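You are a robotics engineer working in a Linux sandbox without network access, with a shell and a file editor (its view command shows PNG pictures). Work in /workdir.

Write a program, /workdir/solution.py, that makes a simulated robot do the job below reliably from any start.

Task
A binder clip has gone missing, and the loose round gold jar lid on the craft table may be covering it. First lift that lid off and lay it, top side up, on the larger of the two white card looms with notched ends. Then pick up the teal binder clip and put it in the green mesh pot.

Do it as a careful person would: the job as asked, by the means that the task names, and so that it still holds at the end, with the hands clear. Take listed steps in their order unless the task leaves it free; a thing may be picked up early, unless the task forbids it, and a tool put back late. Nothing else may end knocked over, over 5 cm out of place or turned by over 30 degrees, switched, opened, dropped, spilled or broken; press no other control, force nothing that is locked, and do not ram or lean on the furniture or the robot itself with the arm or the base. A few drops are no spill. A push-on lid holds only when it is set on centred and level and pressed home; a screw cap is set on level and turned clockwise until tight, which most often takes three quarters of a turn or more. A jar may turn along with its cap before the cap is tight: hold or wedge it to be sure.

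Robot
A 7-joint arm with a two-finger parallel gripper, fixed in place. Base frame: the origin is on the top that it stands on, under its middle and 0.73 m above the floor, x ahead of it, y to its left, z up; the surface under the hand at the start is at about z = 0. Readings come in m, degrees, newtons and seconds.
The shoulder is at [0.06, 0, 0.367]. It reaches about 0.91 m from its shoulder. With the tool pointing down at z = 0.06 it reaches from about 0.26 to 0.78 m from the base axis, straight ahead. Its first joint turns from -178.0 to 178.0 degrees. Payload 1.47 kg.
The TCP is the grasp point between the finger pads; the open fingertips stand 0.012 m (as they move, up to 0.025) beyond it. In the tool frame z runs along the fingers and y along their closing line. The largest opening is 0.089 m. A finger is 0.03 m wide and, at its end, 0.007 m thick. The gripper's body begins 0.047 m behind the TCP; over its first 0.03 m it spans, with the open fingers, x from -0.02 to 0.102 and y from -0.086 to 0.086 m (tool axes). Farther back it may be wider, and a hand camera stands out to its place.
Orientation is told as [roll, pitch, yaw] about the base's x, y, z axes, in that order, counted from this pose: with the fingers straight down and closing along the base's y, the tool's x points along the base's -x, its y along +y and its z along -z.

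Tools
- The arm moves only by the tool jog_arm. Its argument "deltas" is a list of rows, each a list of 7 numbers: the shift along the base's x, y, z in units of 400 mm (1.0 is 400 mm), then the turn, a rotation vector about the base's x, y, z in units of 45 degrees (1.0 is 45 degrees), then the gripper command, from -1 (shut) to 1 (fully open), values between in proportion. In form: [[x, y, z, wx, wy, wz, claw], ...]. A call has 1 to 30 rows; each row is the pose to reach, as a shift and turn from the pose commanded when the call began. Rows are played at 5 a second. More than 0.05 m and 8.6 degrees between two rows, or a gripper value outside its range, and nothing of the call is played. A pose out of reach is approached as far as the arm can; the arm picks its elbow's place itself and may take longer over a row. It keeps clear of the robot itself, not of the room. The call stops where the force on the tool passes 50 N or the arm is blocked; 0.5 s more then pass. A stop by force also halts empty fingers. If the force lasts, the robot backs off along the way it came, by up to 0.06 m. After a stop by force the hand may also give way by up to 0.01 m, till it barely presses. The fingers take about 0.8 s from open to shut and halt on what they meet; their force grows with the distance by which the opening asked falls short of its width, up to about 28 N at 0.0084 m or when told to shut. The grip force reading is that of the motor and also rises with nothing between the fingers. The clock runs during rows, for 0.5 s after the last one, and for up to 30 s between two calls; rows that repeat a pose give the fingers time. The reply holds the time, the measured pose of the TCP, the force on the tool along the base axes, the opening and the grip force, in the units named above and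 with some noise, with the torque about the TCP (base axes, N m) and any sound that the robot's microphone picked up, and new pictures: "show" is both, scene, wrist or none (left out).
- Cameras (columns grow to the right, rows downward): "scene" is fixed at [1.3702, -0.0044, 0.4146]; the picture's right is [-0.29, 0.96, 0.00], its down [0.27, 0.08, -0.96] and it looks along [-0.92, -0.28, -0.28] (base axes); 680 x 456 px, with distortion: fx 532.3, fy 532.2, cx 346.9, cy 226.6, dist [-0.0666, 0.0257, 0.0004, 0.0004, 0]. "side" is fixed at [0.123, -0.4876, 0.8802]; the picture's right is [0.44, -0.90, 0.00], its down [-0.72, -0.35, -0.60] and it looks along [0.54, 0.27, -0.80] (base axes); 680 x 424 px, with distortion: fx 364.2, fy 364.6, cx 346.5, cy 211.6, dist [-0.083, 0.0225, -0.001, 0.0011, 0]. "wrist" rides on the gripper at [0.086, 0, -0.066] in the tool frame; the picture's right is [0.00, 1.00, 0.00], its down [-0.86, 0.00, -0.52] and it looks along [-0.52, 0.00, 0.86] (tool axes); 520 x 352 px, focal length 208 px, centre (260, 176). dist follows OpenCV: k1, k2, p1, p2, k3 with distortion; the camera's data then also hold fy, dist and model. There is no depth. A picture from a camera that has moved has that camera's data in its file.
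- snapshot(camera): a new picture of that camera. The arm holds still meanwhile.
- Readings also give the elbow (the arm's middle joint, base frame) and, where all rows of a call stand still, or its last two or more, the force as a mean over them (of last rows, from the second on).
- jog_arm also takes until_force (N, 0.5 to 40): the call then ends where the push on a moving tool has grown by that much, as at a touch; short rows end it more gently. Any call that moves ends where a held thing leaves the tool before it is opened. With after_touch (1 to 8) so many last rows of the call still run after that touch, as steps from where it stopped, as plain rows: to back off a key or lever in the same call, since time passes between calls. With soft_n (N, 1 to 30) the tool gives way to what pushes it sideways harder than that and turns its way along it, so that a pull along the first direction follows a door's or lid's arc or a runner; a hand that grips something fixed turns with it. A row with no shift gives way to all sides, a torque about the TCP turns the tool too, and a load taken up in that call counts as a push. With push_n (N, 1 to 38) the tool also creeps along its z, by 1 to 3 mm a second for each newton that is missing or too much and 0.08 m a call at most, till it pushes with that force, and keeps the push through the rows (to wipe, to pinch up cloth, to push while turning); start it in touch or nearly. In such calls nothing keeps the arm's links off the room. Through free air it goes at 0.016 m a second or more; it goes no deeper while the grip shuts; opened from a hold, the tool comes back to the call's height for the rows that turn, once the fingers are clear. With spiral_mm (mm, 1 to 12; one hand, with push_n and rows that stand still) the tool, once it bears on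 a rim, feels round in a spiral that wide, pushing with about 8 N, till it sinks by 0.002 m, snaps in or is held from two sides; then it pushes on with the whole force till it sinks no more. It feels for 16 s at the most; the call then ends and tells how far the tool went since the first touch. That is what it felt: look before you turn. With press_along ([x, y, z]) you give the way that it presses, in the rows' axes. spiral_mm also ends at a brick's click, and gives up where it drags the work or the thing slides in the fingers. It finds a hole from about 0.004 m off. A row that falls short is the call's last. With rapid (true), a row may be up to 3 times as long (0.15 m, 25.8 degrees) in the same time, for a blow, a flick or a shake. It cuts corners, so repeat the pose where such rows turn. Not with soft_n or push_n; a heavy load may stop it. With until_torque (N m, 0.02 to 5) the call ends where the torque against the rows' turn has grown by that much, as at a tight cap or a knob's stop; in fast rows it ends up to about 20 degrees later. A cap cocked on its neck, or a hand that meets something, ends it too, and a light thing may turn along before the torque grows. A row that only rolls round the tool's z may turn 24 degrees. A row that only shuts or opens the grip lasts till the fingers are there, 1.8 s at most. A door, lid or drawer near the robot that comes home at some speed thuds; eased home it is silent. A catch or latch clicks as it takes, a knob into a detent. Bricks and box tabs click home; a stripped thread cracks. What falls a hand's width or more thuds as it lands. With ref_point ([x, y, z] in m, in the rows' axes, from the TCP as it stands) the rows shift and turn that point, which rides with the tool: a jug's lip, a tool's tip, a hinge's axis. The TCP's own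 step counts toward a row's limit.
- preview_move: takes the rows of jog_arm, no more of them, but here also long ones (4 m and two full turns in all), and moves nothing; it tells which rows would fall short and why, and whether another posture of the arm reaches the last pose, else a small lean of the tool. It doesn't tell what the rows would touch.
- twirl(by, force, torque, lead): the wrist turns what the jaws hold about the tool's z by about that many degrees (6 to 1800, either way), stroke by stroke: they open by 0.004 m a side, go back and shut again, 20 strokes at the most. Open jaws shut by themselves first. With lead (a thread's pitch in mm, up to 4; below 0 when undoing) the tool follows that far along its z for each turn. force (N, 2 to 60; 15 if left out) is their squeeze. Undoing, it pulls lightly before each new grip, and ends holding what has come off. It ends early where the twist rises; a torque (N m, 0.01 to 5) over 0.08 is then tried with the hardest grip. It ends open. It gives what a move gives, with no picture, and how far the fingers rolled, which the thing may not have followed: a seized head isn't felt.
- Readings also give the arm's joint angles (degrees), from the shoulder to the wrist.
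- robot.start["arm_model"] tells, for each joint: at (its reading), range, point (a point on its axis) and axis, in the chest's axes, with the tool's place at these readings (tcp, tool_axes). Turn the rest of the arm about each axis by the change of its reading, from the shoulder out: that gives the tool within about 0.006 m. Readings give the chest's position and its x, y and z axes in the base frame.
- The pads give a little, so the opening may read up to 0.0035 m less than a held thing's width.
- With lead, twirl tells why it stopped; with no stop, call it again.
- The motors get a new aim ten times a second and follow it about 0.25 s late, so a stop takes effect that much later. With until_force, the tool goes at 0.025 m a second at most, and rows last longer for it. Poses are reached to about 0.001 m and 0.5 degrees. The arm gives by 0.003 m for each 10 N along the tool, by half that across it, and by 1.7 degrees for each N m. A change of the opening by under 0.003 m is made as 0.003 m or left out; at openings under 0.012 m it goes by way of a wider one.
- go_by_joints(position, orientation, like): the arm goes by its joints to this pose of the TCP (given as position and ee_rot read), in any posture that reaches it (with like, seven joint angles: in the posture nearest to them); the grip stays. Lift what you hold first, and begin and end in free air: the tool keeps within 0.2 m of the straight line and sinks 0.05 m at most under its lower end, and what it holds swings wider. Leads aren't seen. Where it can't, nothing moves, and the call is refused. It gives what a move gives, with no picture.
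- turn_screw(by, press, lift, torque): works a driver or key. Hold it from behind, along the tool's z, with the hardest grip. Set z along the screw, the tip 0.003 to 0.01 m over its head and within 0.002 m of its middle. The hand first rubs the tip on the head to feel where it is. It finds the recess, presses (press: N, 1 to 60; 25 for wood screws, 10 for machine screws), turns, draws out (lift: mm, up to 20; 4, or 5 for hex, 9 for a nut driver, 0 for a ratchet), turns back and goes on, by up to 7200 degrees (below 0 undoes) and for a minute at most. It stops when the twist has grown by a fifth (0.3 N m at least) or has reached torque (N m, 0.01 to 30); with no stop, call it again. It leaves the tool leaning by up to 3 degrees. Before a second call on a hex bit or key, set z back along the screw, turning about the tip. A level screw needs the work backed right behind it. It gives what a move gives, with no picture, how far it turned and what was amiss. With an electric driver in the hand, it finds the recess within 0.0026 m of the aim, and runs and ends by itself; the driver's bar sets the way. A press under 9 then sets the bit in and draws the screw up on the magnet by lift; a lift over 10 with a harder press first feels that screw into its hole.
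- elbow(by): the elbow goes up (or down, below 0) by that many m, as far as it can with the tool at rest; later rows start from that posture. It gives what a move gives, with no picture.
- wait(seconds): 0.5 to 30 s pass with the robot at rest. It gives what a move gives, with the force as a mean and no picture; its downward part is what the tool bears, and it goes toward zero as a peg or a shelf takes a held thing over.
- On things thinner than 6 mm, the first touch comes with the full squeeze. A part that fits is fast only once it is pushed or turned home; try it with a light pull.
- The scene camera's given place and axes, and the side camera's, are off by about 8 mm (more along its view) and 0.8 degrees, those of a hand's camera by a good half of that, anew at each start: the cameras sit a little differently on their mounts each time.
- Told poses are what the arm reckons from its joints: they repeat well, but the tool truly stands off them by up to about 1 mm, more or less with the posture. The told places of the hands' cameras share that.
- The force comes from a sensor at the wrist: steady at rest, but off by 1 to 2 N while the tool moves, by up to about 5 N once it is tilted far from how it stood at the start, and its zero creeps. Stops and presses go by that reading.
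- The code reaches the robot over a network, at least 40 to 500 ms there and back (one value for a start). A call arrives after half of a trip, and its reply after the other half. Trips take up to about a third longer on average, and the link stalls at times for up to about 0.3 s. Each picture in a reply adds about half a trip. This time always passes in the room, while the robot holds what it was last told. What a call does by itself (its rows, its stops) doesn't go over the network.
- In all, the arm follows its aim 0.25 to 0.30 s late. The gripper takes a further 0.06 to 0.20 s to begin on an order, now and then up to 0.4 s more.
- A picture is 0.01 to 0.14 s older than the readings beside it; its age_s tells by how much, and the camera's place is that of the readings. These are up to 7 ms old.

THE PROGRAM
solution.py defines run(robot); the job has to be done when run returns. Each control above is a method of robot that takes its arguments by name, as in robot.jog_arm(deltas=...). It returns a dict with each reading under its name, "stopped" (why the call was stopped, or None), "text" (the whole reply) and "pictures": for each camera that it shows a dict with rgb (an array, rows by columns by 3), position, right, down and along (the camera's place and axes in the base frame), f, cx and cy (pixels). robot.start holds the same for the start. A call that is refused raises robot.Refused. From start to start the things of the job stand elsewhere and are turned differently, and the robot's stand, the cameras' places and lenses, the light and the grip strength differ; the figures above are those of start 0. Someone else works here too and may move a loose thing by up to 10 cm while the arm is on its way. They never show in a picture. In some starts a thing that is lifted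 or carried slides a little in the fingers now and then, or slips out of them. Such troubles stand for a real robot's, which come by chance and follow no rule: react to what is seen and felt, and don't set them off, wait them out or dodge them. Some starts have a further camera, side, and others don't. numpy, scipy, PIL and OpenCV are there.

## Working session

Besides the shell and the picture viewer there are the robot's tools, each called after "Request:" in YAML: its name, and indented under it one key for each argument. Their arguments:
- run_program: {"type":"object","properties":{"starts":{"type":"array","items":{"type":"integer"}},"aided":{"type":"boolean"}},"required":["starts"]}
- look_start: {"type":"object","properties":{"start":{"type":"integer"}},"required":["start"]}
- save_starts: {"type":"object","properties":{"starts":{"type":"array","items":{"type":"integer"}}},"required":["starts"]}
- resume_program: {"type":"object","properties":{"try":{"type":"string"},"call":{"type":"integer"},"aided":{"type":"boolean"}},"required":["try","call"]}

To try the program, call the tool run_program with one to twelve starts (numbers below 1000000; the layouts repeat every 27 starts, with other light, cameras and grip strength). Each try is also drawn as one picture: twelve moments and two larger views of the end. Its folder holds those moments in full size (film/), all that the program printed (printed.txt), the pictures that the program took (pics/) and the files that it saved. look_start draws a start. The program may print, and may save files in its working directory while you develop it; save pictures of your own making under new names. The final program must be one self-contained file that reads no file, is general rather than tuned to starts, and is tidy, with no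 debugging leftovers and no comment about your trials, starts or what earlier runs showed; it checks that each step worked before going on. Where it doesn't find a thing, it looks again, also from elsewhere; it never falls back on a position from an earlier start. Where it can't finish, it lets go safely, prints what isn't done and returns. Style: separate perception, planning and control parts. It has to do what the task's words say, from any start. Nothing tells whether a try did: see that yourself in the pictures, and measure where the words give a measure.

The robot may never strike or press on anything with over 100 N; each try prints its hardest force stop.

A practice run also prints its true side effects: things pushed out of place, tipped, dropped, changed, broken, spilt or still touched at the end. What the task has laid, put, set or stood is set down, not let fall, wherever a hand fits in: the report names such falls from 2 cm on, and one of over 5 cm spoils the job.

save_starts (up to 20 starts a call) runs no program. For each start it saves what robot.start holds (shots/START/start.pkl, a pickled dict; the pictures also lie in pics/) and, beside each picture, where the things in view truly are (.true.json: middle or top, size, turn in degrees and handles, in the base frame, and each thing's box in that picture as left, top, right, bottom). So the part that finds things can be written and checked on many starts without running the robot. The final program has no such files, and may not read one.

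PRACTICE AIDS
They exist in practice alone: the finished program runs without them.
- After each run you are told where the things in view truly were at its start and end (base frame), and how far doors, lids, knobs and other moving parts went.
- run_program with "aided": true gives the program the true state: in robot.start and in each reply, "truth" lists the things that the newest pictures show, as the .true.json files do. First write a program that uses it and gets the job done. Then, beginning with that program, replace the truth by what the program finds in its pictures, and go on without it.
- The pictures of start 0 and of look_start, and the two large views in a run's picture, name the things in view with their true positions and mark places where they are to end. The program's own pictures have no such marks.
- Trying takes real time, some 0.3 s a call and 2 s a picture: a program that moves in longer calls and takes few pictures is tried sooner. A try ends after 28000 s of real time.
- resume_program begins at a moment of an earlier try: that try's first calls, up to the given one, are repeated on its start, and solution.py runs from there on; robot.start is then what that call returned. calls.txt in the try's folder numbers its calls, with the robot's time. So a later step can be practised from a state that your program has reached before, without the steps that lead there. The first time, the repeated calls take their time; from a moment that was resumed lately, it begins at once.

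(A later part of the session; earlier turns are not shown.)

```bash
cd /workdir && cat build.sh && wc -l src/*.py && cat src/10_head.py src/20_perception.py
```

```text
#!/bin/sh
if [ "$1" = dev ]; then cat src/*.py $2 hook.py > solution.py; else cat src/*.py > solution.py; fi
python -c "import ast;ast.parse(open('solution.py').read())"; wc -l solution.py
   88 src/10_head.py
  620 src/20_perception.py
  325 src/30_planning.py
  121 src/40_control.py
  364 src/50_job.py
 1518 total
"""Lay the gold jar lid on the large card loom, then put the teal binder clip in the mesh pot.

The file has four parts: perception (pictures to things), planning (things to poses and
paths), control (poses to arm calls) and the job, which runs the steps and checks each one.
Lengths are in metres and angles in degrees, in the robot's base frame.
"""
from contextlib import suppress
from dataclasses import dataclass

import cv2
import numpy as np
from scipy import ndimage, optimize, sparse
from scipy.sparse.csgraph import dijkstra
from scipy.spatial.transform import Rotation

UP = np.array([0.0, 0.0, 1.0])
TOOL_DOWN = np.diag([-1.0, 1.0, -1.0])

# The things of the job.
LID_RADIUS, LID_HEIGHT, LID_ROUNDING = 0.027, 0.015, 0.003
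CLIP_WIDTH, CLIP_DEPTH, CLIP_HEIGHT, CLIP_HANDLE = 0.025, 0.0145, 0.010, 0.016
POT_RADIUS, POT_HEIGHT = 0.040, 0.098
LOOM_THICKNESS, LARGE_LOOM_MIN_AREA = 0.005, 0.026

# The hand, in the tool frame.
FULL_OPENING = 0.089
FINGER_HALF_WIDTH, FINGER_THICKNESS = 0.015, 0.007
CAMERA_MOUNT = np.array([0.086, 0.0, -0.066])


def unit(v):
    return v / np.linalg.norm(v)


def flat(p):
    return np.array([p[0], p[1], 0.0])


def heading(angle):
    return np.array([np.cos(np.radians(angle)), np.sin(np.radians(angle)), 0.0])


def azimuth(v):
    return float(np.degrees(np.arctan2(v[1], v[0])))


def angle_between(a, b):
    return float(np.degrees(np.arccos(np.clip(unit(a) @ unit(b), -1.0, 1.0))))


def turn(axis, angle):
    return Rotation.from_rotvec(unit(axis) * angle, degrees=True).as_matrix()


def ring(centre, radius, normal=UP, count=72):
    a = unit(np.cross([0.0, 1.0, 0.01], normal))
    t = np.linspace(0, 2 * np.pi, count, endpoint=False)
    return centre + radius * (np.outer(np.cos(t), a) + np.outer(np.sin(t), np.cross(normal, a)))


def fingertip(opening):
    """How far the fingertips stand beyond the TCP: they swing forward on links as they shut."""
    return np.sqrt(0.055 ** 2 - (opening / 2 - 0.009) ** 2) - 0.030


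def hand_parts(opening):
    """The hand as convex parts. Each is a pair of (x0, x1, y0, y1, z) cross-sections."""
    h, t, w = opening / 2, fingertip(opening), FINGER_HALF_WIDTH
    finger = [
        ((-w, w, h, h + FINGER_THICKNESS, t), (-w, w, h, h + FINGER_THICKNESS, t - 0.018)),
        ((-w, w, h, h + 0.013, t - 0.018), (-w, w, h, h + 0.014, t - 0.036)),
        ((-w, w, h, h + 0.016, t - 0.036), (-w, w, h / 2, h + 0.037, t - 0.058)),
        ((-w, w, h / 2, h + 0.037, t - 0.058), (-w, w, 0.0, h / 2 + 0.064, -0.062)),
    ]
    mirrored = [tuple((x0, x1, -y1, -y0, z) for x0, x1, y0, y1, z in part) for part in finger]
    body = [
        ((-0.022, 0.022, -0.050, 0.050, -0.047), (-0.040, 0.040, -0.052, 0.052, -0.150)),
        ((-0.058, -0.025, -0.018, 0.018, -0.072), (-0.062, -0.025, -0.018, 0.018, -0.115)),
        ((-0.042, 0.042, -0.042, 0.042, -0.150), (-0.048, 0.048, -0.048, 0.048, -0.290)),
    ]
    camera = [((0.074, 0.104, -0.016, 0.016, -0.056), (0.040, 0.114, -0.016, 0.016, -0.095))]
    return finger + mirrored, body, camera


def part_corners(part):
    return np.array([(x, y, z) for x0, x1, y0, y1, z in part for x in (x0, x1) for y in (y0, y1)])


# ======================================================================================
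# Perception
# ======================================================================================

WOOD_CHROMA = np.array([0.33, -0.49])       # ln(R/G), ln(B/G) of the table top in neutral light
DIRECTIONS = np.array([heading(a)[:2] for a in range(0, 360, 10)])


def disc(radius):
    return cv2.getStructuringElement(cv2.MORPH_ELLIPSE, (2 * radius + 1, 2 * radius + 1))


def grow(mask, radius):
    return cv2.dilate(mask.astype(np.uint8), disc(radius)).astype(bool)


def shrink(mask, radius):
    return cv2.erode(mask.astype(np.uint8), disc(radius)).astype(bool)


def spread(seeds, allowed, steps):
    return ndimage.binary_dilation(seeds, disc(1), steps, mask=allowed)


def blobs(mask, min_pixels):
    count, labels, stats, _ = cv2.connectedComponentsWithStats(mask.astype(np.uint8))
    return [labels == i for i in range(1, count) if stats[i, cv2.CC_STAT_AREA] >= min_pixels]


def pixels_of(mask):
    return np.argwhere(mask)[:, ::-1].astype(float)


def hull_mask(shape, pixels):
    mask = np.zeros(shape, np.uint8)
    cv2.fillConvexPoly(mask, cv2.convexHull(np.clip(pixels, -9000, 9000).round().astype(np.int32)), 1)
    return mask.astype(bool)


def chroma_of(rgb):
    """ln(R/G), ln(B/G) and the green level of each pixel, lightly smoothed."""
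    smooth = cv2.GaussianBlur(rgb.astype(np.float32), (0, 0), 0.7) + 2.0
    return np.log(smooth[..., 0] / smooth[..., 1]), np.log(smooth[..., 2] / smooth[..., 1]), smooth[..., 1]


def told_axes(picture):
    return np.column_stack([picture["right"], picture["down"], picture["along"]])


class HandCamera:
    """The hand camera's place on the tool and its colour cast, both calibrated from pictures."""

    def __init__(self, picture, tcp, tool_axes):
        self.told_mount = tool_axes.T @ (picture["position"] - tcp)
        self.told_axes = tool_axes.T @ told_axes(picture)
        self.mount, self.axes = self.told_mount, self.told_axes
        self.cast = np.zeros(2)

    def calibrate(self, pictures, opening):
        """Use pictures of different places, all taken with the same wide opening."""
        self._find_cast(pictures)
        return self._find_mount(pictures, opening)

    def _find_cast(self, pictures):
        u, v, level = np.concatenate([np.reshape(chroma_of(p["rgb"]), (3, -1)) for p in pictures], axis=1)
        warm = np.column_stack([u, v])[(u - v > 0.45) & (v < -0.2) & (level > 50)]
        if len(warm):
            mode = np.median(warm, axis=0)
            for _ in range(5):
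                distance = np.linalg.norm(warm - mode, axis=1)
                mode = warm[distance <= max(0.08, distance.min())].mean(axis=0)
            self.cast = mode - WOOD_CHROMA

    def _find_mount(self, pictures, opening):
        """Shift and turn the camera until both fingertips project onto their silhouettes."""
        brightest = np.max([p["rgb"].max(axis=2) for p in pictures], axis=0).astype(np.float32)
        brightest = cv2.resize(brightest, None, fx=4, fy=4, interpolation=cv2.INTER_LINEAR)
        lens = pictures[0]

        def project(points, error):
            axes = self.told_axes @ Rotation.from_rotvec(error[3:]).as_matrix()
            local = (points - self.told_mount - error[:3]) @ axes
            return lens["f"] * local[:, :2] / local[:, 2:] + (lens["cx"] - 0.5, lens["cy"] - 0.5)

        tips = []
        for side in (-1, 1):
            h, t, w = opening / 2, fingertip(opening), FINGER_HALF_WIDTH
            corners = np.array([(w, side * (h + FINGER_THICKNESS), t), (w, side * (h + 0.0016), t),
                                (w - 0.001, side * h, t - 0.0008), (-w + 0.0012, side * h, t - 0.0012)])
            u, v = (4 * project(corners, np.zeros(6)).mean(axis=0)).astype(int)
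            left, top = max(u - 240, 0), max(v - 240, 0)
            window = brightest[top:v + 240, left:u + 240]
            dark = window < np.mean(np.percentile(window, (10, 70)))
            parts = blobs(grow(shrink(dark, 6), 6), 3000)
            if not parts:
                return False
            seen = (pixels_of(max(parts, key=lambda part: part[-1].sum())) + (left, top) + 0.5) / 4 - 0.5
            towards = np.array([(-side * np.sin(a), -np.cos(a)) for a in np.radians(np.arange(-30, 100, 10))])
            tips.append((corners, towards, (seen @ towards.T).max(axis=0)))

        def misfit(error):
            edges = [(project(c, error) @ towards.T).max(axis=0) - seen for c, towards, seen in tips]
            return np.concatenate(edges + [error[:3] / 0.005, error[3:] / (0.0015, 0.0015, 0.005)])

        fit = optimize.least_squares(misfit, np.zeros(6), x_scale=0.003)
        if np.abs(fit.fun[:-6]).max() > 2.0:
            return False
        self.mount = self.told_mount + fit.x[:3]
        self.axes = self.told_axes @ Rotation.from_rotvec(fit.x[3:]).as_matrix()
        return True


class View:
    """One picture of the hand camera: its geometry, and its pixels sorted by colour."""

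    def __init__(self, picture, camera, opening):
        self.tool_axes = told_axes(picture) @ camera.told_axes.T
        self.tcp = picture["position"] - self.tool_axes @ camera.told_mount
        self.position = self.tcp + self.tool_axes @ camera.mount
        self.axes = self.tool_axes @ camera.axes
        self.focal, self.middle = picture["f"], np.array([picture["cx"], picture["cy"]]) - 0.5
        self.shape = picture["rgb"].shape[:2]
        self.hidden = self._hand_mask(opening)
        self._sort_colours(picture["rgb"], camera.cast)

    def project(self, points):
        local = (np.asarray(points) - self.position) @ self.axes
        return self.focal * local[..., :2] / np.maximum(local[..., 2:], 0.004) + self.middle

    def on_plane(self, pixels, height):
        slope = (np.asarray(pixels) - self.middle) / self.focal
        rays = slope @ self.axes[:, :2].T + self.axes[:, 2]
        return self.position + rays * (height - self.position[2]) / np.minimum(rays[..., 2:], -1e-3)

    def sample(self, image, points, outside=0):
        pixels = self.project(points).astype(np.float32).reshape(-1, np.shape(points)[-2], 2)
        values = cv2.remap(image.astype(np.float32), pixels, None, cv2.INTER_LINEAR, borderValue=outside)
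        return values.reshape(np.shape(points)[:-1])

    def shows(self, points):
        return self.sample(self.hidden, points, outside=1) < 0.5

    def silhouette(self, points):
        return hull_mask(self.shape, self.project(points))

    def share(self, mask, points):
        """The part of a shape's visible silhouette that a mask covers."""
        visible = self.silhouette(points) & ~self.hidden
        return (mask & visible).sum() / max(visible.sum(), 1)

    def _hand_mask(self, opening):
        fingers, body, _ = hand_parts(opening)
        mask = np.zeros(self.shape, bool)
        for part in fingers + body[:1]:
            mask |= self.silhouette(self.tcp + part_corners(part) @ self.tool_axes.T)
        return grow(mask, 2)

    def _sort_colours(self, rgb, cast):
        u, v, level = chroma_of(rgb)
        u, v = u - cast[0], v - cast[1]
        usable = ~self.hidden & (level > 22)
        self.brightness = np.log(level)
        fine = self.brightness - cv2.GaussianBlur(self.brightness, (0, 0), 2.0)
        self.smooth = cv2.GaussianBlur(np.abs(fine), (0, 0), 1.5) < 0.022
        self.detail = np.minimum(np.abs(fine), 0.08)
        self.dazzled = usable & (rgb[..., :2].min(axis=2) > 246)
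        self.glint = usable & (level > 1.2 * cv2.medianBlur(np.clip(level, 0, 255).astype(np.uint8), 15))

        warmth = (u * WOOD_CHROMA[0] + v * WOOD_CHROMA[1]) / (WOOD_CHROMA @ WOOD_CHROMA)
        yellowness = -v - 1.5 * u
        wood = usable & (np.abs(yellowness) < 0.17) & (warmth > 0.2) & (warmth < 1.5)
        light = level / (np.median(level[wood]) if wood.sum() > 2000 else 120.0)
        self.table = wood & grow(shrink(wood & self.smooth & (light > 0.45), 1), 4)
        self.surely_table = self.table & (warmth > 0.7)
        self.white = usable & (np.hypot(u, v) < 0.13) & (light > 0.95)
        self.card = self.white & grow(shrink(self.white & self.smooth, 1), 5)

        gold = usable & (yellowness > 0.2) & (u > -0.02) & (v < -0.33)
        gold |= usable & (v < -0.16) & (u < -0.38 * v) & (u > -0.04) & grow(shrink(gold, 2), 8)
        overexposed = self.dazzled.sum() > 3000
        self.gold = gold if overexposed else gold | spread(shrink(gold, 2), gold | self.dazzled, 30)

        self.pure_teal = usable & (u < -0.16) & (u > -1.0) & (v > 0.45 * u) & (v < -0.3 * u) & (light > 0.45)
        tinted = usable & (u < -0.06) & (v > -0.33) & (v < 0.05 - 0.3 * u) & (light > 0.35)
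        seeds = cv2.blur(self.pure_teal.astype(np.float32), (3, 3)) > 0.5
        self.teal = spread(seeds, tinted | self.glint & (u < 0.02), 9)
        self.bluish = usable & (u < -0.12) & (v > 0.3 * u)
        self.green = usable & (u < -0.17) & (v < 0.55 * u) & (v > 1.9 * u) & ~self.teal
        self.dull_teal = ~self.hidden & (u < 0.05) & (v < 0.05 - 0.3 * u) & (u + v < -0.12) & (light < 0.8)
        self.dark = ~self.hidden & (light < 0.3)


class Outline:
    """The convex outline of a blob: how far it reaches in each direction of the picture."""

    def __init__(self, view, blob, glare=False):
        self.view, self.blob = view, blob
        pixels = pixels_of(blob & ~shrink(blob, 1))
        reach = pixels @ DIRECTIONS.T
        self.reach = reach.max(axis=0) + 0.3
        blocked = grow(np.pad(view.hidden[1:-1, 1:-1], 1, constant_values=True) | glare & ~blob, 2)
        at_block = blocked[pixels[:, 1].astype(int), pixels[:, 0].astype(int)]
        self.whole = ~((reach > self.reach - 1.5) & at_block[:, None]).any(axis=0)
        self.middle = pixels_of(blob).mean(axis=0)

    def misfit(self, inner, outer, blur):
        """Pixels by which the outline leaves the band between two sets of model points."""
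        least, most = ((self.view.project(p) @ DIRECTIONS.T).max(axis=0) + blur for p in (inner, outer))
        return np.maximum(self.reach - most, 0) - np.maximum(least - self.reach, 0) * self.whole


def fit_shape(outlines, shape, guess, leeway, loss="soft_l1"):
    """Fit shape(parameters) -> (inner, outer) points to outlines. Gives parameters and misfit in m."""
    middle = shape(np.array(guess))[1].mean(axis=0)
    pixel = np.array([np.linalg.norm(middle - o.view.position) / o.view.focal for o in outlines])
    noise = np.maximum(pixel, 0.0009)
    guess, leeway = np.append(guess, 0.0), np.append(leeway, 0.25)

    def misfit(steps):
        values = guess + steps * leeway
        inner, outer = shape(values[:-1])
        edges = np.array([o.misfit(inner, outer, values[-1]) for o in outlines])
        return np.append(edges * (pixel / noise)[:, None], steps)

    fit = optimize.least_squares(misfit, np.zeros(len(guess)), loss=loss, max_nfev=40)
    errors = np.abs(fit.fun[:-len(guess)]).reshape(len(outlines), -1).mean(axis=1)
    return (guess + fit.x * leeway)[:-1], float(np.max(errors * noise))


def top_outline(view, blob, height):
    """Centre, long side, short side and heading of the long side, of a blob lying at a height."""
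    points = view.on_plane(pixels_of(blob), height)[:, :2]
    (x, y), (a, b), angle = cv2.minAreaRect(1000 * points.astype(np.float32))
    return np.array([x / 1000, y / 1000, height]), max(a, b) / 1000, min(a, b) / 1000, angle + 90 * (b > a)


def without_spurs(blob):
    radius = int(np.sqrt(blob.sum()) / 10)
< truncated lines 337-386 >
...values)
        lid.misfit = misfit
        return lid if misfit < 0.0013 and -0.002 < lid.centre[2] < 0.06 else None


@dataclass
class Pot:
    NAME, LIKENESS = "pot", 0.6

    centre: np.ndarray
    misfit: float = 0.0

    @property
    def mouth(self):
        return flat(self.centre) + POT_HEIGHT * UP

    def points(self):
        return np.vstack([ring(self.mouth, POT_RADIUS), ring(flat(self.centre), POT_RADIUS)])

    @staticmethod
    def candidates(view):
        hulls = [hull_mask(view.shape, pixels_of(part)) for part in blobs(grow(view.green, 3), 300)]
        for joined in blobs(np.any(hulls, axis=0), 300) if hulls else []:
            blob = joined & view.green
            centre, long, short, _ = top_outline(view, blob, POT_HEIGHT / 2)
            if blob.sum() > 120 and 0.06 < long < 0.3 and short > 0.05:
                yield centre, Outline(view, blob)

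    @staticmethod
    def fit(outlines, near):
        def whole(p):
            points = Pot(np.append(p, 0.0)).points()
            return points, points

        def without_thin_rim(p):
            return ring(np.append(p, 0.0), 0.9 * POT_RADIUS), whole(p)[0]

        place, misfit = fit_shape(outlines, without_thin_rim, near[:2], [0.1, 0.1])
        if misfit > 0.002:
            return None
        place, _ = fit_shape(outlines, whole, place, [0.005, 0.005], loss="arctan")
        return Pot(np.append(place, POT_HEIGHT / 2), misfit)

    def likeness(self, view):
        """Near 1 for a pot: there is green all round its rim."""
        rim = ring(self.mouth, POT_RADIUS - 0.001)
        shown = view.shows(rim)
        return float((view.sample(grow(view.green, 3), rim) * shown).sum() / max(shown.sum(), 0.6 * len(rim)))

    def gap(self, points):
        """How far points stay from the pot, taken as a solid."""
        beside = np.linalg.norm((points - self.centre)[..., :2], axis=-1) - POT_RADIUS
        return np.maximum(beside, points[..., 2] - POT_HEIGHT)

    def hides(self, point, camera):
        return self.gap(np.linspace(point, camera, 40)).min() < 0.012

    def stands_in(self, view):
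        return view.share(view.green | view.teal, ring(flat(self.centre), POT_RADIUS)) > 0.7

    def holds_clip(self, view):
        """Whether the clip's teal body or its shiny handles show on the pot's green floor."""
        floor = ring(flat(self.centre) + 0.008 * UP, POT_RADIUS - 0.007)
        return view.share(view.pure_teal | view.glint & ~view.green, floor) > 0.012


@dataclass
class Clip:
    NAME, LIKENESS, HELD_WIDTHS = "binder clip", 0.65, (0.0015, 0.038)

    centre: np.ndarray          # of the wedge-shaped body
    yaw: float                  # heading from the jaws to the handles
    misfit: float = 0.0

    @property
    def base(self):
        return self.centre[2] - CLIP_HEIGHT / 2

    def _points(self, profile):
        back, across = heading(self.yaw), heading(self.yaw + 90)
        return np.array([self.centre + a * back + side * w * across + (z - CLIP_HEIGHT / 2) * UP
                         for a, w, z in profile for side in (-1, 1)])

    def points(self):
        d, w = CLIP_DEPTH / 2, CLIP_WIDTH / 2
        return self._points([(-d, w, 0.0), (-d, w, 0.0025), (d - 0.003, w, CLIP_HEIGHT), (d, w, 0.0)])

    def handles(self):
        """The tips of the two wire handles: one lies on the table and one slopes upward."""
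        tip = CLIP_DEPTH / 2 + CLIP_HANDLE
        return self._points([(tip, 0.006, 0.0), (tip - 0.006, 0.006, 2 * CLIP_HEIGHT)])

    def extent(self):
        return np.vstack([self.points(), self.handles()])

    def likeness(self, view):
        """Near 1 for a clip: teal fills its body and ends at its edges, and it is even across its width."""
        body = view.silhouette(self.points())
        around = grow(body, 6) & ~view.hidden
        overlap = (view.teal & body).sum() / max(((view.teal | body) & around).sum(), 1)
        across, back = np.meshgrid(np.arange(-0.009, 0.0095, 0.001), np.arange(-0.004, 0.0045, 0.002))
        top = self.centre + across[..., None] * heading(self.yaw + 90) + back[..., None] * heading(self.yaw)
        roughness = np.median(np.abs(np.diff(view.sample(view.brightness, top), axis=1)))
        return overlap - 10 * max(roughness - 0.01, 0.0)

    @staticmethod
    def shows_at(view, points):
        return ((view.teal | view.dull_teal) & grow(view.silhouette(points), 12)).sum() > 40

    def handle_evidence(self, view):
        """How much fine detail shows where the handles should be."""
        tips, body = self.handles(), np.array([self.centre])
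        place = view.silhouette(np.vstack([tips, (tips + body) / 2])) & ~view.hidden
        place &= ~grow(view.silhouette(self.points()), 3)
        return float(view.detail[place].mean()) if place.any() else 0.02

    @staticmethod
    def candidates(view):
        for joined in blobs(grow(view.teal, 2), 60):
            blob = without_spurs(joined & view.teal)
            centre, long, short, _ = top_outline(view, blob, CLIP_HEIGHT / 2)
            beside_green = (view.green & grow(blob, 4)).sum() > 1.2 * blob.sum()
            if 0.012 < long < 0.042 and 0.006 < short < 0.028 and solidity(blob) > 0.5 and not beside_green:
                yield centre, Outline(view, blob)

    @staticmethod
    def fit(outlines, near):
        def shape(p):
            points = Clip(p[:3], p[3]).points()
            return points, points

        width_heading = top_outline(outlines[-1].view, outlines[-1].blob, CLIP_HEIGHT / 2)[3]
        fits = [fit_shape(outlines, shape, [near[0], near[1], CLIP_HEIGHT / 2, width_heading + side],
                          [0.03, 0.03, 0.004, 30.0]) for side in (-90, 90)]
        clips = [Clip(values[:3], values[3], misfit) for values, misfit in fits]
        clip = max(clips, key=lambda c: np.mean([c.handle_evidence(o.view) for o in outlines]) - 20 * c.misfit)
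        return clip if clip.misfit < 0.002 and -0.012 < clip.centre[2] < 0.08 else None


@dataclass
class TumbledClip:
    """The clip on its end or askew, when it shows as little more than a dark greenish speck."""
    NAME, LIKENESS, HELD_WIDTHS = Clip.NAME, 0.7, Clip.HELD_WIDTHS

    centre: np.ndarray
    misfit: float = 0.0

    def points(self, radius=CLIP_WIDTH / 2):
        return np.vstack([ring(flat(self.centre) + z * UP, radius, count=12) for z in (0.0, CLIP_WIDTH)])

    def extent(self):
        return self.points(CLIP_DEPTH / 2 + CLIP_HANDLE)

    def likeness(self, view):
        """Near 1 for a speck that stands on its own."""
        body = view.silhouette(self.points())
        around = grow(body, 5) & ~body & ~view.hidden
        return (around & (view.table | view.white)).sum() / max(around.sum(), 1)

    @staticmethod
    def candidates(view):
        tinted = view.teal | view.dull_teal
        for joined in blobs(grow(tinted | view.dark, 1), 60):
            blob = joined & (tinted | view.dark)
            centre, long, short, _ = top_outline(view, blob, CLIP_WIDTH / 2)
            if 0.007 < long < 0.036 and short > 0.004 and (blob & tinted).sum() > 0.1 * blob.sum():
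                outline = Outline(view, blob)
                if outline.whole.all():
                    yield centre, outline

    @staticmethod
    def fit(outlines, near):
        places = np.array([top_outline(o.view, o.blob, near[2])[0] for o in outlines])
        clip = TumbledClip(places.mean(axis=0), np.linalg.norm(places - places.mean(axis=0), axis=1).max())
        return clip if clip.misfit < 0.008 else None


@dataclass
class Loom:
    centre: np.ndarray
    yaw: float
    size: np.ndarray            # along and across the yaw
    notches: float = 0.0        # strength of the regular ripple along its most rippled side

    @property
    def area(self):
        return float(np.prod(self.size))

    @property
    def is_large(self):
        return LARGE_LOOM_MIN_AREA < self.area < 3 * LARGE_LOOM_MIN_AREA and self.size.min() > 0.12

    @property
    def axes(self):
        return np.column_stack([heading(self.yaw), heading(self.yaw + 90)])

    def margin(self, points):
        """How far points lie inside its edges."""
        return (self.size / 2 - np.abs((points - self.centre) @ self.axes)).min(axis=-1)

    def ends(self):
        """The middles of the two short sides, the one nearer to the robot first."""
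        half = self.axes[:, np.argmax(self.size)] * self.size.max() / 2
        return sorted((self.centre - half, self.centre + half), key=np.linalg.norm)

    def carries(self, lid):
        return self.margin(lid.centre) > LID_RADIUS and lid.tilt < 30 and lid.centre[2] < 0.025

    def free_spot(self, view, lid):
        """A place near its middle with room for the lid, clear of its edges and of what lies on it."""
        a, b = np.meshgrid(*(np.arange(-s / 2, s / 2, 0.002) for s in self.size))
        points = self.centre + np.stack([a, b], axis=-1) @ self.axes.T
        clear = view.sample(view.white & view.smooth | grow(view.silhouette(lid.points()), 6), points) > 0.5
        room = 0.002 * ndimage.distance_transform_edt(np.pad(shrink(grow(clear, 1), 1), 1))[1:-1, 1:-1]
        score = np.minimum(room, LID_RADIUS + 0.008) - 0.1 * np.hypot(a, b)
        score -= self.margin(points) < LID_RADIUS + 0.015
        return points.reshape(-1, 3)[np.argmax(score)]

    @staticmethod
    def cards(view):
        """Every white rectangular card that a view shows, notched or not."""
        joined = shrink(grow(view.card, 3), 3)
        cards = [Loom._fit(view, blob) for blob in blobs(grow(shrink(joined, 4), 4), 700)]
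        return [card for card in cards if card]

    @staticmethod
    def _fit(view, blob):
        rim = blob & ~shrink(blob, 1)
        points = view.on_plane(pixels_of(rim), LOOM_THICKNESS)
        middle = points.mean(axis=0)
        steps = np.arange(-0.3, 0.3, 0.001)

        def profile(angle):
            counts = np.histogram((points - middle) @ heading(angle), np.append(steps, 0.3) - 0.0005)[0]
            return ndimage.gaussian_filter1d(counts.astype(float), 1.5)

        yaw = max(np.arange(0, 90, 0.5), key=lambda a: (profile(a) ** 2 + profile(a + 90) ** 2).sum())
        sides = np.array([[steps[np.argmax(profile(a) * (sign * steps > 0.02))] for sign in (-1, 1)]
                          for a in (yaw, yaw + 90)])
        loom = Loom(middle, yaw, sides[:, 1] - sides[:, 0])
        loom.centre = middle + loom.axes @ sides.mean(axis=1)
        if loom.size.min() < 0.06 or np.hypot(*loom.centre[:2]) > 1.0:
            return None
        loom.notches = max(loom._ripple(view, axis, sign, inset) for axis in (0, 1) for sign in (-1, 1)
                           for inset in (-0.001, 0.001, 0.003))
        return loom

    def _ripple(self, view, axis, sign, inset):
        along = np.arange(-0.5, 0.5, 0.001 / self.size[1 - axis]) * self.size[1 - axis]
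        line = (self.centre + sign * (self.size[axis] / 2 - inset) * self.axes[:, axis]
                + np.outer(along, self.axes[:, 1 - axis]))
        level = view.sample(view.brightness, line)
        ripple = np.clip(level - ndimage.gaussian_filter1d(level, 5), -0.08, 0.08) * view.shows(line)
        waves = np.exp(2j * np.pi * np.outer(np.arange(60, 160), along))
        strength = 2 * np.abs(waves @ ripple) / len(along)
        return strength.max() - 2 * np.median(strength)


def find_all(kind, view):
    """Every thing of a kind that one view shows, the best fitting first."""
    things = [kind.fit([outline], centre) for centre, outline in kind.candidates(view)]
    return sorted((t for t in things if t and np.hypot(*t.centre[:2]) < 1.15), key=lambda t: t.misfit)


def measure(kind, views, near, radius):
    """The thing of a kind closest to a place, fitted to all these views at once."""
    outlines = []
    for view in views:
        found = [(np.linalg.norm((c - near)[:2]), c, o) for c, o in kind.candidates(view)]
        distance, centre, outline = min(found, key=lambda f: f[0], default=(np.inf, None, None))
        if distance > radius:
            return None
        outlines.append(outline)
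    return kind.fit(outlines, centre)


class Terrain:
    """A map of the table top: where it is bare, and about how high the things on it stand."""

    CELL, TALLEST = 0.004, 0.07
    UNSEEN, TABLE, CARD, THING = range(4)

    def __init__(self):
        self.corner = np.array([-0.6, -1.1])
        x, y = np.meshgrid(np.arange(-0.6, 1.1, self.CELL), np.arange(-1.1, 0.7, self.CELL), indexing="ij")
        self.points = np.stack([x, y, 0 * x], axis=-1)
        self.kind = np.full(x.shape, self.UNSEEN, np.uint8)
        self.wood = np.zeros(x.shape, bool)
        self.once_clear = np.zeros(x.shape, bool)
        self.pot = None

    def add(self, view, target=None):
        """Enter a view. The target's outline, given as points, is entered as bare table."""
        kind = np.select([view.hidden, view.table, view.card], [self.UNSEEN, self.TABLE, self.CARD], self.THING)
        if target is not None:
            kind[grow(view.silhouette(target), 4) & ~view.hidden] = self.TABLE
        if self.pot:
            kind[grow(view.silhouette(self.pot.points()), 3)] = self.UNSEEN
            self.once_clear |= self.pot.gap(self.points) < 0.04
        self.once_clear |= view.sample(np.isin(kind, (self.TABLE, self.CARD)), self.points) > 0.5
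        self.wood |= view.sample(view.surely_table, self.points) > 0.5
        pixels = view.project(self.points).astype(np.float32)
        seen = cv2.remap(kind.astype(np.uint8), pixels, None, cv2.INTER_NEAREST, borderValue=self.UNSEEN)
        steep = np.linalg.norm((self.points - view.position)[..., :2], axis=-1) < 0.85 * view.position[2]
        fresh = (seen != self.UNSEEN) & (steep | (self.kind == self.UNSEEN))
        self.kind[fresh] = seen[fresh]

    @property
    def top(self):
        """The cells that lie within the table's edge."""
        parts = blobs(grow(shrink(self.wood, 2), 8), 1000)
        return shrink(hull_mask(self.wood.shape, pixels_of(max(parts, key=np.sum))), 4) if parts else ~self.wood

    def is_on_table(self, points):
        return bool(self.top[self.cells(np.asarray(points))].all())

    def was_clear(self, place):
        return self.once_clear[self.cells(np.vstack([ring(place, r) for r in (0.003, 0.007)]))].mean() > 0.8

    @property
    def cluttered(self):
        return np.isin(self.kind, (self.THING, self.UNSEEN))

    def heights(self):
        """Loose things are taken to be as high as they are wide. The pot is not in this map."""
        heights = np.where(self.kind == self.TABLE, 0.0, LOOM_THICKNESS)
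        for radius in range(1, 10):
            heights[grow(shrink(self.cluttered, radius), radius)] = min(2 * radius * self.CELL, self.TALLEST)
        return heights

    def cells(self, points):
        index = np.round((points[..., :2] - self.corner) / self.CELL).astype(int)
        return tuple(np.moveaxis(np.clip(index, 0, np.array(self.kind.shape) - 1), -1, 0))
```

```bash
cd /workdir && sed -n 245,305p src/20_perception.py; cat src/30_planning.py
```

```text
@dataclass
class Lid:
    NAME, LIKENESS, HELD_WIDTHS = "lid", 0.5, (2 * LID_RADIUS - 0.008, 2 * LID_RADIUS + 0.005)

    centre: np.ndarray
    normal: np.ndarray
    misfit: float = 0.0

    @property
    def tilt(self):
        return angle_between(self.normal, UP)

    def _ring(self, radius, depth):
        return ring(self.centre + (LID_HEIGHT / 2 - depth) * self.normal, radius, self.normal, 36)

    def points(self, depth=LID_HEIGHT):
        return np.vstack([self._ring(LID_RADIUS - 0.7 * LID_ROUNDING, 0.0),
                          self._ring(LID_RADIUS, LID_ROUNDING), self._ring(LID_RADIUS, depth)])

    def extent(self):
        return self.points()

    def likeness(self, view):
        """Near 1 for a lid: it is gold all over, and its top is smooth."""
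        return min(view.share(view.gold, self.points()), view.share(view.smooth, self._ring(0.018, 0.0)) + 0.3)

    @staticmethod
    def candidates(view):
        for blob in blobs(grow(shrink(view.gold, 1), 1), 80):
            centre, long, short, _ = top_outline(view, blob, 0.02)
            beside_green = (view.green & grow(blob, 3)).sum() > 0.06 * blob.sum()
            if 0.036 < long < 0.11 and short > 0.028 and solidity(blob) > 0.6 and not beside_green:
                yield centre, Outline(view, blob, view.glint | view.dazzled)

    @staticmethod
    def fit(outlines, near):
        def lid_at(p):
            return Lid(p[:3], unit(np.array([p[3], p[4], 1.0])))

        values, misfit = fit_shape(outlines, lambda p: (lid_at(p).points(0.7 * LID_HEIGHT), lid_at(p).points()),
                                   [near[0], near[1], 0.012, 0, 0], [0.03, 0.03, 0.008, 0.4, 0.4])
        lid = lid_at(values)
        lid.misfit = misfit
        return lid if misfit < 0.0013 and -0.002 < lid.centre[2] < 0.06 else None


@dataclass
class Pot:
    NAME, LIKENESS = "pot", 0.6

    centre: np.ndarray
    misfit: float = 0.0

    @property
    def mouth(self):
        return flat(self.centre) + POT_HEIGHT * UP

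    def points(self):
        return np.vstack([ring(self.mouth, POT_RADIUS), ring(flat(self.centre), POT_RADIUS)])


# ======================================================================================
# Planning
# ======================================================================================

SHOULDER = np.array([0.06, 0.0, 0.367])
UPPER_ARM, FOREARM, FOREARM_SKEW = 0.2977, 0.3512, 12.7
WRIST_BEHIND, WRIST_ASIDE = 0.2468, 0.076
TRAVEL_HEIGHT = POT_HEIGHT + 0.05           # at this TCP height the whole hand clears the pot
MAY_BE_MOVED = 0.10                         # how far someone may shift a loose thing


def bearing(point):
    return azimuth(point - SHOULDER)


def radius_of(point):
    return np.linalg.norm((point - SHOULDER)[..., :2], axis=-1)


@dataclass
class Pose:
    position: np.ndarray
    axes: np.ndarray

    def to_base(self, points):
        return self.position + points @ self.axes.T

    def to_tool(self, points):
        return (points - self.position) @ self.axes

    def shifted(self, by):
        return Pose(self.position + by, self.axes)

    def raised(self, by):
        return self.shifted(by * UP)

    def at_least(self, height):
        return self.raised(max(height - self.position[2], 0.0))

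    def angle_to(self, other):
        return float(np.degrees(Rotation.from_matrix(other.axes @ self.axes.T).magnitude()))

    @property
    def _wrist(self):
        """From the shoulder to the wrist joint."""
        fingers = self.axes[:, 2]
        wrist = self.position - WRIST_BEHIND * fingers - SHOULDER
        return wrist - WRIST_ASIDE * unit(wrist - (wrist @ fingers) * fingers)

    @property
    def reachable(self):
        return 0.16 < np.linalg.norm(self._wrist) < UPPER_ARM + FOREARM - 0.004

    @property
    def easy(self):
        """Reachable with the wrist bent well away from straight, where it may flip."""
        if not self.reachable:
            return False
        wrist, fingers = self._wrist, self.axes[:, 2]
        stretch = np.linalg.norm(wrist)
        droop = np.arccos((FOREARM ** 2 + stretch ** 2 - UPPER_ARM ** 2) / (2 * FOREARM * stretch))
        lean = np.arctan2(fingers @ unit(flat(wrist)), -fingers[2])
        return 90 - FOREARM_SKEW - np.degrees(droop - np.arcsin(wrist[2] / stretch) + lean) > 13

    @property
    def spin(self):
        """How far the wrist is rolled from having the camera on the side away from the robot."""
        return angle_between(self.axes[:, 1], heading(bearing(self.position) - 90))

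    def _leaned(self):
        side = heading(bearing(self.position) - 90)
        return (Pose(self.position, turn(side, lean) @ self.axes) for lean in sorted(range(-60, 60), key=abs))

    def leaned_into_reach(self):
        return next((pose for pose in self._leaned() if pose.reachable), self)

    def eased(self):
        return next((pose for pose in self._leaned() if pose.easy), self)


def tool_axes(front, lean):
    """The fingers point down and lean toward a heading, and the camera is on that side too."""
    out, c, s = heading(front), np.cos(np.radians(lean)), np.sin(np.radians(lean))
    return np.column_stack([c * out + s * UP, heading(front - 90), s * out - c * UP])


def blend_axes(start, goal, share, position):
    """An orientation between those of two poses, counted from the arm's own bearing."""
    a, b = (turn(UP, -bearing(pose.position)) @ pose.axes for pose in (start, goal))
    change = Rotation.from_matrix(b @ a.T).as_rotvec()
    return turn(UP, bearing(position)) @ Rotation.from_rotvec(share * change).as_matrix() @ a


def hand_points(opening):
    """Points that fill the hand, in the tool frame."""
    fingers, body, camera = hand_parts(opening)
    points = []
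    for parts, spacing in ((fingers, 0.006), (body + camera, 0.014)):
        for first, last in parts:
            for x0, x1, y0, y1, z in np.linspace(first, last, int(abs(first[4] - last[4]) / spacing) + 2):
                points += [(x, y, z) for x in np.linspace(x0, x1, int((x1 - x0) / spacing) + 2)
                           for y in np.linspace(y0, y1, int((y1 - y0) / spacing) + 2)]
    return np.array(points)


def view_pose(target, inward=0.03, aside=0.0, height=TRAVEL_HEIGHT, best_lean=20):
    """The pose with the TCP at a height and the camera as nearly over a target as the arm allows."""
    camera = target - inward * heading(bearing(target)) + aside * heading(bearing(target) + 90)
    places = (flat(SHOULDER) + radius * heading(bearing(camera)) + height * UP
              for radius in np.arange(max(radius_of(camera), 0.38), 0.0, -0.02))
    leans = [tool_axes(bearing(camera), lean) for lean in sorted(range(-10, 37), key=lambda a: abs(a - best_lean))]
    poses = (Pose(place - flat(axes @ CAMERA_MOUNT), axes) for place in places for axes in leans)
    return next(pose for pose in poses if pose.easy)


def sweep_poses(bearings, radius, height):
    return [view_pose(SHOULDER + radius * heading(b), 0.0, height=height, best_lean=28) for b in bearings]


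def travel_path(start, goal):
    """Straight up, round the robot above everything on the table, and straight down."""
    first, last = start.at_least(TRAVEL_HEIGHT), goal.at_least(TRAVEL_HEIGHT)
    ends = [(bearing(p.position), radius_of(p.position), p.position[2]) for p in (first, last)]
    path = [first.leaned_into_reach()]
    for share in np.linspace(0, 1, int(abs(ends[1][0] - ends[0][0]) / 12) + 3)[1:]:
        angle, radius, height = (1 - share) * np.array(ends[0]) + share * np.array(ends[1])
        position = flat(SHOULDER) + radius * heading(angle) + height * UP
        path.append(Pose(position, blend_axes(first, last, share, position)).eased())
    return path + [goal]


def cheapest(options):
    """Of (cost, option) pairs the cheapest option, or None if all are ruled out."""
    cost, option = min(options, key=lambda pair: pair[0])
    return option if np.isfinite(cost) else None


class Clearance:
    """Scores poses of the hand against the terrain."""

    POT_GAP = 0.007

    def __init__(self, terrain):
        self.terrain, self.heights = terrain, terrain.heights()

    def slide(self, pose, hand):
        """The level move by which fingertips can get to a pose too near the pot to come down on."""
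        points, pot = pose.to_base(hand), self.terrain.pot
        gaps, low = pot.gap(points), points[:, 2] < 0.035
        if gaps[low].min() < min(self.POT_GAP, gaps[~low].min() - 0.004):
            way = np.cross(UP, pose.axes[:, 1])
            way *= np.sign(way @ (pot.centre - pose.position))
            for length in np.arange(0.004, 0.034, 0.004):
                if pot.gap(points - length * way).min() >= self.POT_GAP:
                    return length * way
        return np.zeros(3)

    def cost(self, pose, hand, floor):
        """Infinite if the arm, the table or the pot rules the pose out, else how tight a fit it is."""
        if not pose.reachable or pose.spin > 140:
            return np.inf
        points = pose.to_base(hand)
        gap = self.terrain.pot.gap(points).min()
        if gap < self.POT_GAP or points[hand[:, 2] < -0.045, 2].min() < floor + 0.008:
            return np.inf
        depth = self.heights[self.terrain.cells(points)] - np.maximum(points[:, 2], LOOM_THICKNESS)
        return float(np.clip(depth / 0.02, 0, 1).sum()) + 1200 * max(0.025 - gap, 0.0) + 16 * (not pose.easy)


@dataclass
class Grip:
    """One way for the fingers to take a thing."""
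    centre: np.ndarray          # of the place to squeeze, on the surface under it
    front: float                # heading of the camera's side; the fingers close across it
    width: float
    opening: float
    bite: float                 # height over the fingers' lowest corner at which the pads should bear
    slack: float                # room left under the shut fingers
    hover: float                # height from which to take the last look
    cost: float

    def pose(self, lean):
        """The open hand, touching the surface, with the thing in the middle of what the pads cover."""
        axes, slope = tool_axes(self.front, lean), np.tan(np.radians(max(abs(lean), 0.01)))
        side = 1.0 if lean >= 0 else -1.0
        lead = (min(self.bite / slope, 2 * FINGER_HALF_WIDTH) - self.bite * slope) / 2
        corner = np.array([-side * FINGER_HALF_WIDTH, 0.0, fingertip(self.width)])
        position = self.centre - side * lead * heading(self.front) - axes @ corner
        return Pose(position, axes).raised(-self.finger_drop(axes))

    def finger_drop(self, axes):
        """How far the fingertips sink while they shut."""
        return (fingertip(self.opening) - fingertip(self.width)) * axes[2, 2]


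def lid_grips(lid):
    """Across any diameter; a tilted lid is best taken across its level one."""
    floor = max(lid.points()[:, 2].min(), 0.0)
    for offset in range(0, 360, 10):
        yield Grip(flat(lid.centre) + floor * UP, azimuth(lid.normal) + offset, 2 * LID_RADIUS,
                   2 * LID_RADIUS + 0.014, bite=0.008, slack=0.002, hover=0.045,
                   cost=2.0 * max(lid.tilt - 5, 0) * np.sin(np.radians(offset)) ** 2)


def clip_grips(clip):
    """Best across the width of the body; squeezed from other sides, it turns until it is held."""
    for offset in range(0, 360, 15):
        front, askew = clip.yaw + offset, abs(np.sin(np.radians(offset)))
        across = (clip.extent() - clip.centre) @ heading(front + 90)
        centre = flat(clip.centre) + (across.max() + across.min()) / 2 * heading(front + 90)
        width = float(np.ptp(across))
        yield Grip(centre + max(clip.base, 0.0) * UP, front, width, width + 0.015,
                   bite=0.0035, slack=0.0007, hover=0.03, cost=10.0 * (askew > 0.01) + 20.0 * askew)


def tumbled_clip_grips(clip):
    """From any side, with room for the handles wherever they point."""
    for front in range(0, 360, 15):
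        yield Grip(flat(clip.centre), front, CLIP_WIDTH, CLIP_DEPTH + 2 * CLIP_HANDLE + 0.012,
                   bite=0.006, slack=0.001, hover=0.045, cost=0.0)


GRIPS = {Lid: lid_grips, Clip: clip_grips, TumbledClip: tumbled_clip_grips}


@dataclass
class Grasp:
    grip: Grip
    landing: Pose               # where the open hand comes down on the surface
    slide: np.ndarray           # from there to the thing


def plan_grasp(thing, terrain, failed):
    """The best grasp on a thing, or None. Headings that have failed are avoided."""
    clearance, options = Clearance(terrain), []
    for grip in GRIPS[type(thing)](thing):
        hand = np.vstack([hand_points(grip.opening + 0.002), hand_points(grip.width)])
        cost = grip.cost + 15.0 * sum(heading(grip.front) @ heading(front) > 0.9 for front in failed)
        for lean in range(-40, 51, 2):
            pose = grip.pose(lean)
            slide = clearance.slide(pose, hand)
            landing = pose.shifted(-slide)
            strain = 0.1 * abs(lean - 8) + 0.04 * pose.spin + 500 * np.linalg.norm(slide)
            blind = terrain.pot.hides(grip.centre, landing.raised(grip.hover).to_base(CAMERA_MOUNT))
            tightness = clearance.cost(landing, hand, grip.centre[2]) / 2
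            options.append((cost + strain + 4.0 * blind + tightness, Grasp(grip, landing, slide)))
    return cheapest(options)


def plan_set_down(held, load, opening, spot, terrain):
    """The pose that stands the load on a spot, turned only about the vertical from how it is held."""
    clearance, hand, options = Clearance(terrain), hand_points(opening), []
    for angle in range(-180, 180, 10):
        axes = turn(UP, angle) @ held.axes
        hanging = load @ axes.T
        pose = Pose(spot - flat(hanging.mean(axis=0)) - hanging[:, 2].min() * UP, axes)
        options.append((clearance.cost(pose, hand, spot[2]) + 0.06 * abs(angle) + 0.03 * pose.spin, pose))
    return cheapest(options)


def plan_release(pot, load, centre, opening):
    """The pose with the load centred just inside the pot's mouth, and the one that takes it deepest."""
    points = np.vstack([hand_points(opening), load, 2 * centre - load])
    shifts = np.outer(np.arange(-0.025, 0.025, 0.001), heading(bearing(pot.centre)))
    for lean in sorted(range(-10, 60, 2), key=lambda a: abs(a - 4)):
        axes = tool_axes(bearing(pot.centre), lean)
        placed = points @ axes.T + shifts[:, None]
        over_rim = np.linalg.norm(placed[..., :2], axis=-1) > POT_RADIUS - 0.003
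        heights = ndimage.maximum_filter1d(-np.where(over_rim, placed[..., 2], 1.0).min(axis=1), 7)
        best = np.argmin(ndimage.gaussian_filter1d(heights, 1.5))
        deepest = Pose(pot.mouth + shifts[best] + heights[best] * UP, axes)
        entry = Pose(pot.mouth - axes @ centre, axes).raised(-0.008).at_least(deepest.position[2])
        if deepest.easy and entry.at_least(TRAVEL_HEIGHT).easy:
            return entry, deepest
    return None


def cheapest_route(cost, start, goal):
    """Dijkstra's shortest way over a grid of costs, as rows of cell indices."""
    index = np.arange(cost.size).reshape(cost.shape)
    pairs = [(index[:-1], index[1:], 1.0), (index[:, :-1], index[:, 1:], 1.0),
             (index[:-1, :-1], index[1:, 1:], 2 ** 0.5), (index[:-1, 1:], index[1:, :-1], 2 ** 0.5)]
    a, b = (np.concatenate([pair[i].ravel() for pair in pairs]) for i in (0, 1))
    lengths = np.concatenate([np.full(pair[0].size, pair[2]) for pair in pairs])
    graph = sparse.csr_matrix((lengths * (cost.flat[a] + cost.flat[b]), (a, b)), shape=(cost.size, cost.size))
    _, towards_goal = dijkstra(graph, directed=False, indices=index[goal], return_predecessors=True)
    route = [index[start]]
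    while route[-1] != index[goal]:
        route.append(towards_goal[route[-1]])
    return np.column_stack(np.unravel_index(route, cost.shape))


def carry_path(terrain, start, goal, load, opening):
    """A way that keeps the load low over clear ground, where a slip does least harm."""
    stride = 3
    cell, places = stride * terrain.CELL, terrain.points[::stride, ::stride]
    heights = ndimage.maximum_filter(terrain.heights(), stride)[::stride, ::stride]
    heights[terrain.pot.gap(places) < MAY_BE_MOVED] = POT_HEIGHT

    # The TCP height that each place needs, for a hand that may be turned any way round.
    points = np.vstack([hand_points(opening), load])
    points = np.vstack([points @ start.axes.T, points @ goal.axes.T])
    spread = np.linalg.norm(points[:, :2], axis=1) + cell / 2
    distance = cell * np.hypot(*np.mgrid[-15:16, -15:16])
    underside = np.where(spread >= distance[..., None], points[:, 2], 1.0).min(axis=-1)
    needed = ndimage.grey_dilation(heights, structure=-underside) + 0.018

    risky = terrain.cluttered + 3.0 * ~terrain.top
    clutter = ndimage.gaussian_filter(risky, 0.03 / terrain.CELL)[::stride, ::stride]
    stretch = np.maximum(np.abs(radius_of(places) - 0.55) - 0.13, 0.0)
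    ends = [tuple(i // stride for i in terrain.cells(pose.position + cell / 3)) for pose in (start, goal)]
    route = cheapest_route(1 + 30 * (needed - needed.min()) + 6 * clutter + 30 * stretch, *ends)

    track = np.vstack([flat(start.position), places[tuple(route[1:-1].T)], flat(goal.position)])
    track[1:-1] = ndimage.uniform_filter1d(track, 3, axis=0)[1:-1]
    along = np.concatenate([[0.0], np.cumsum(np.linalg.norm(np.diff(track, axis=0), axis=1))])
    lowest = needed[tuple(i // stride for i in terrain.cells(track + cell / 3))]
    lowest = np.maximum(lowest, start.position[2] * (along < 0.06))
    lowest[-1] = max(lowest[-1], goal.position[2])
    track[:, 2] = (lowest - 1.5 * np.abs(along[:, None] - along)).max(axis=1)
    shares = along / along[-1] if along[-1] else np.linspace(0, 1, len(along))
    between = [Pose(p, blend_axes(start, goal, share, p)).eased() for p, share in zip(track[1:-1], shares[1:-1])]
    return [Pose(track[0], start.axes).leaned_into_reach(), *between, Pose(track[-1], goal.axes).leaned_into_reach()]
```

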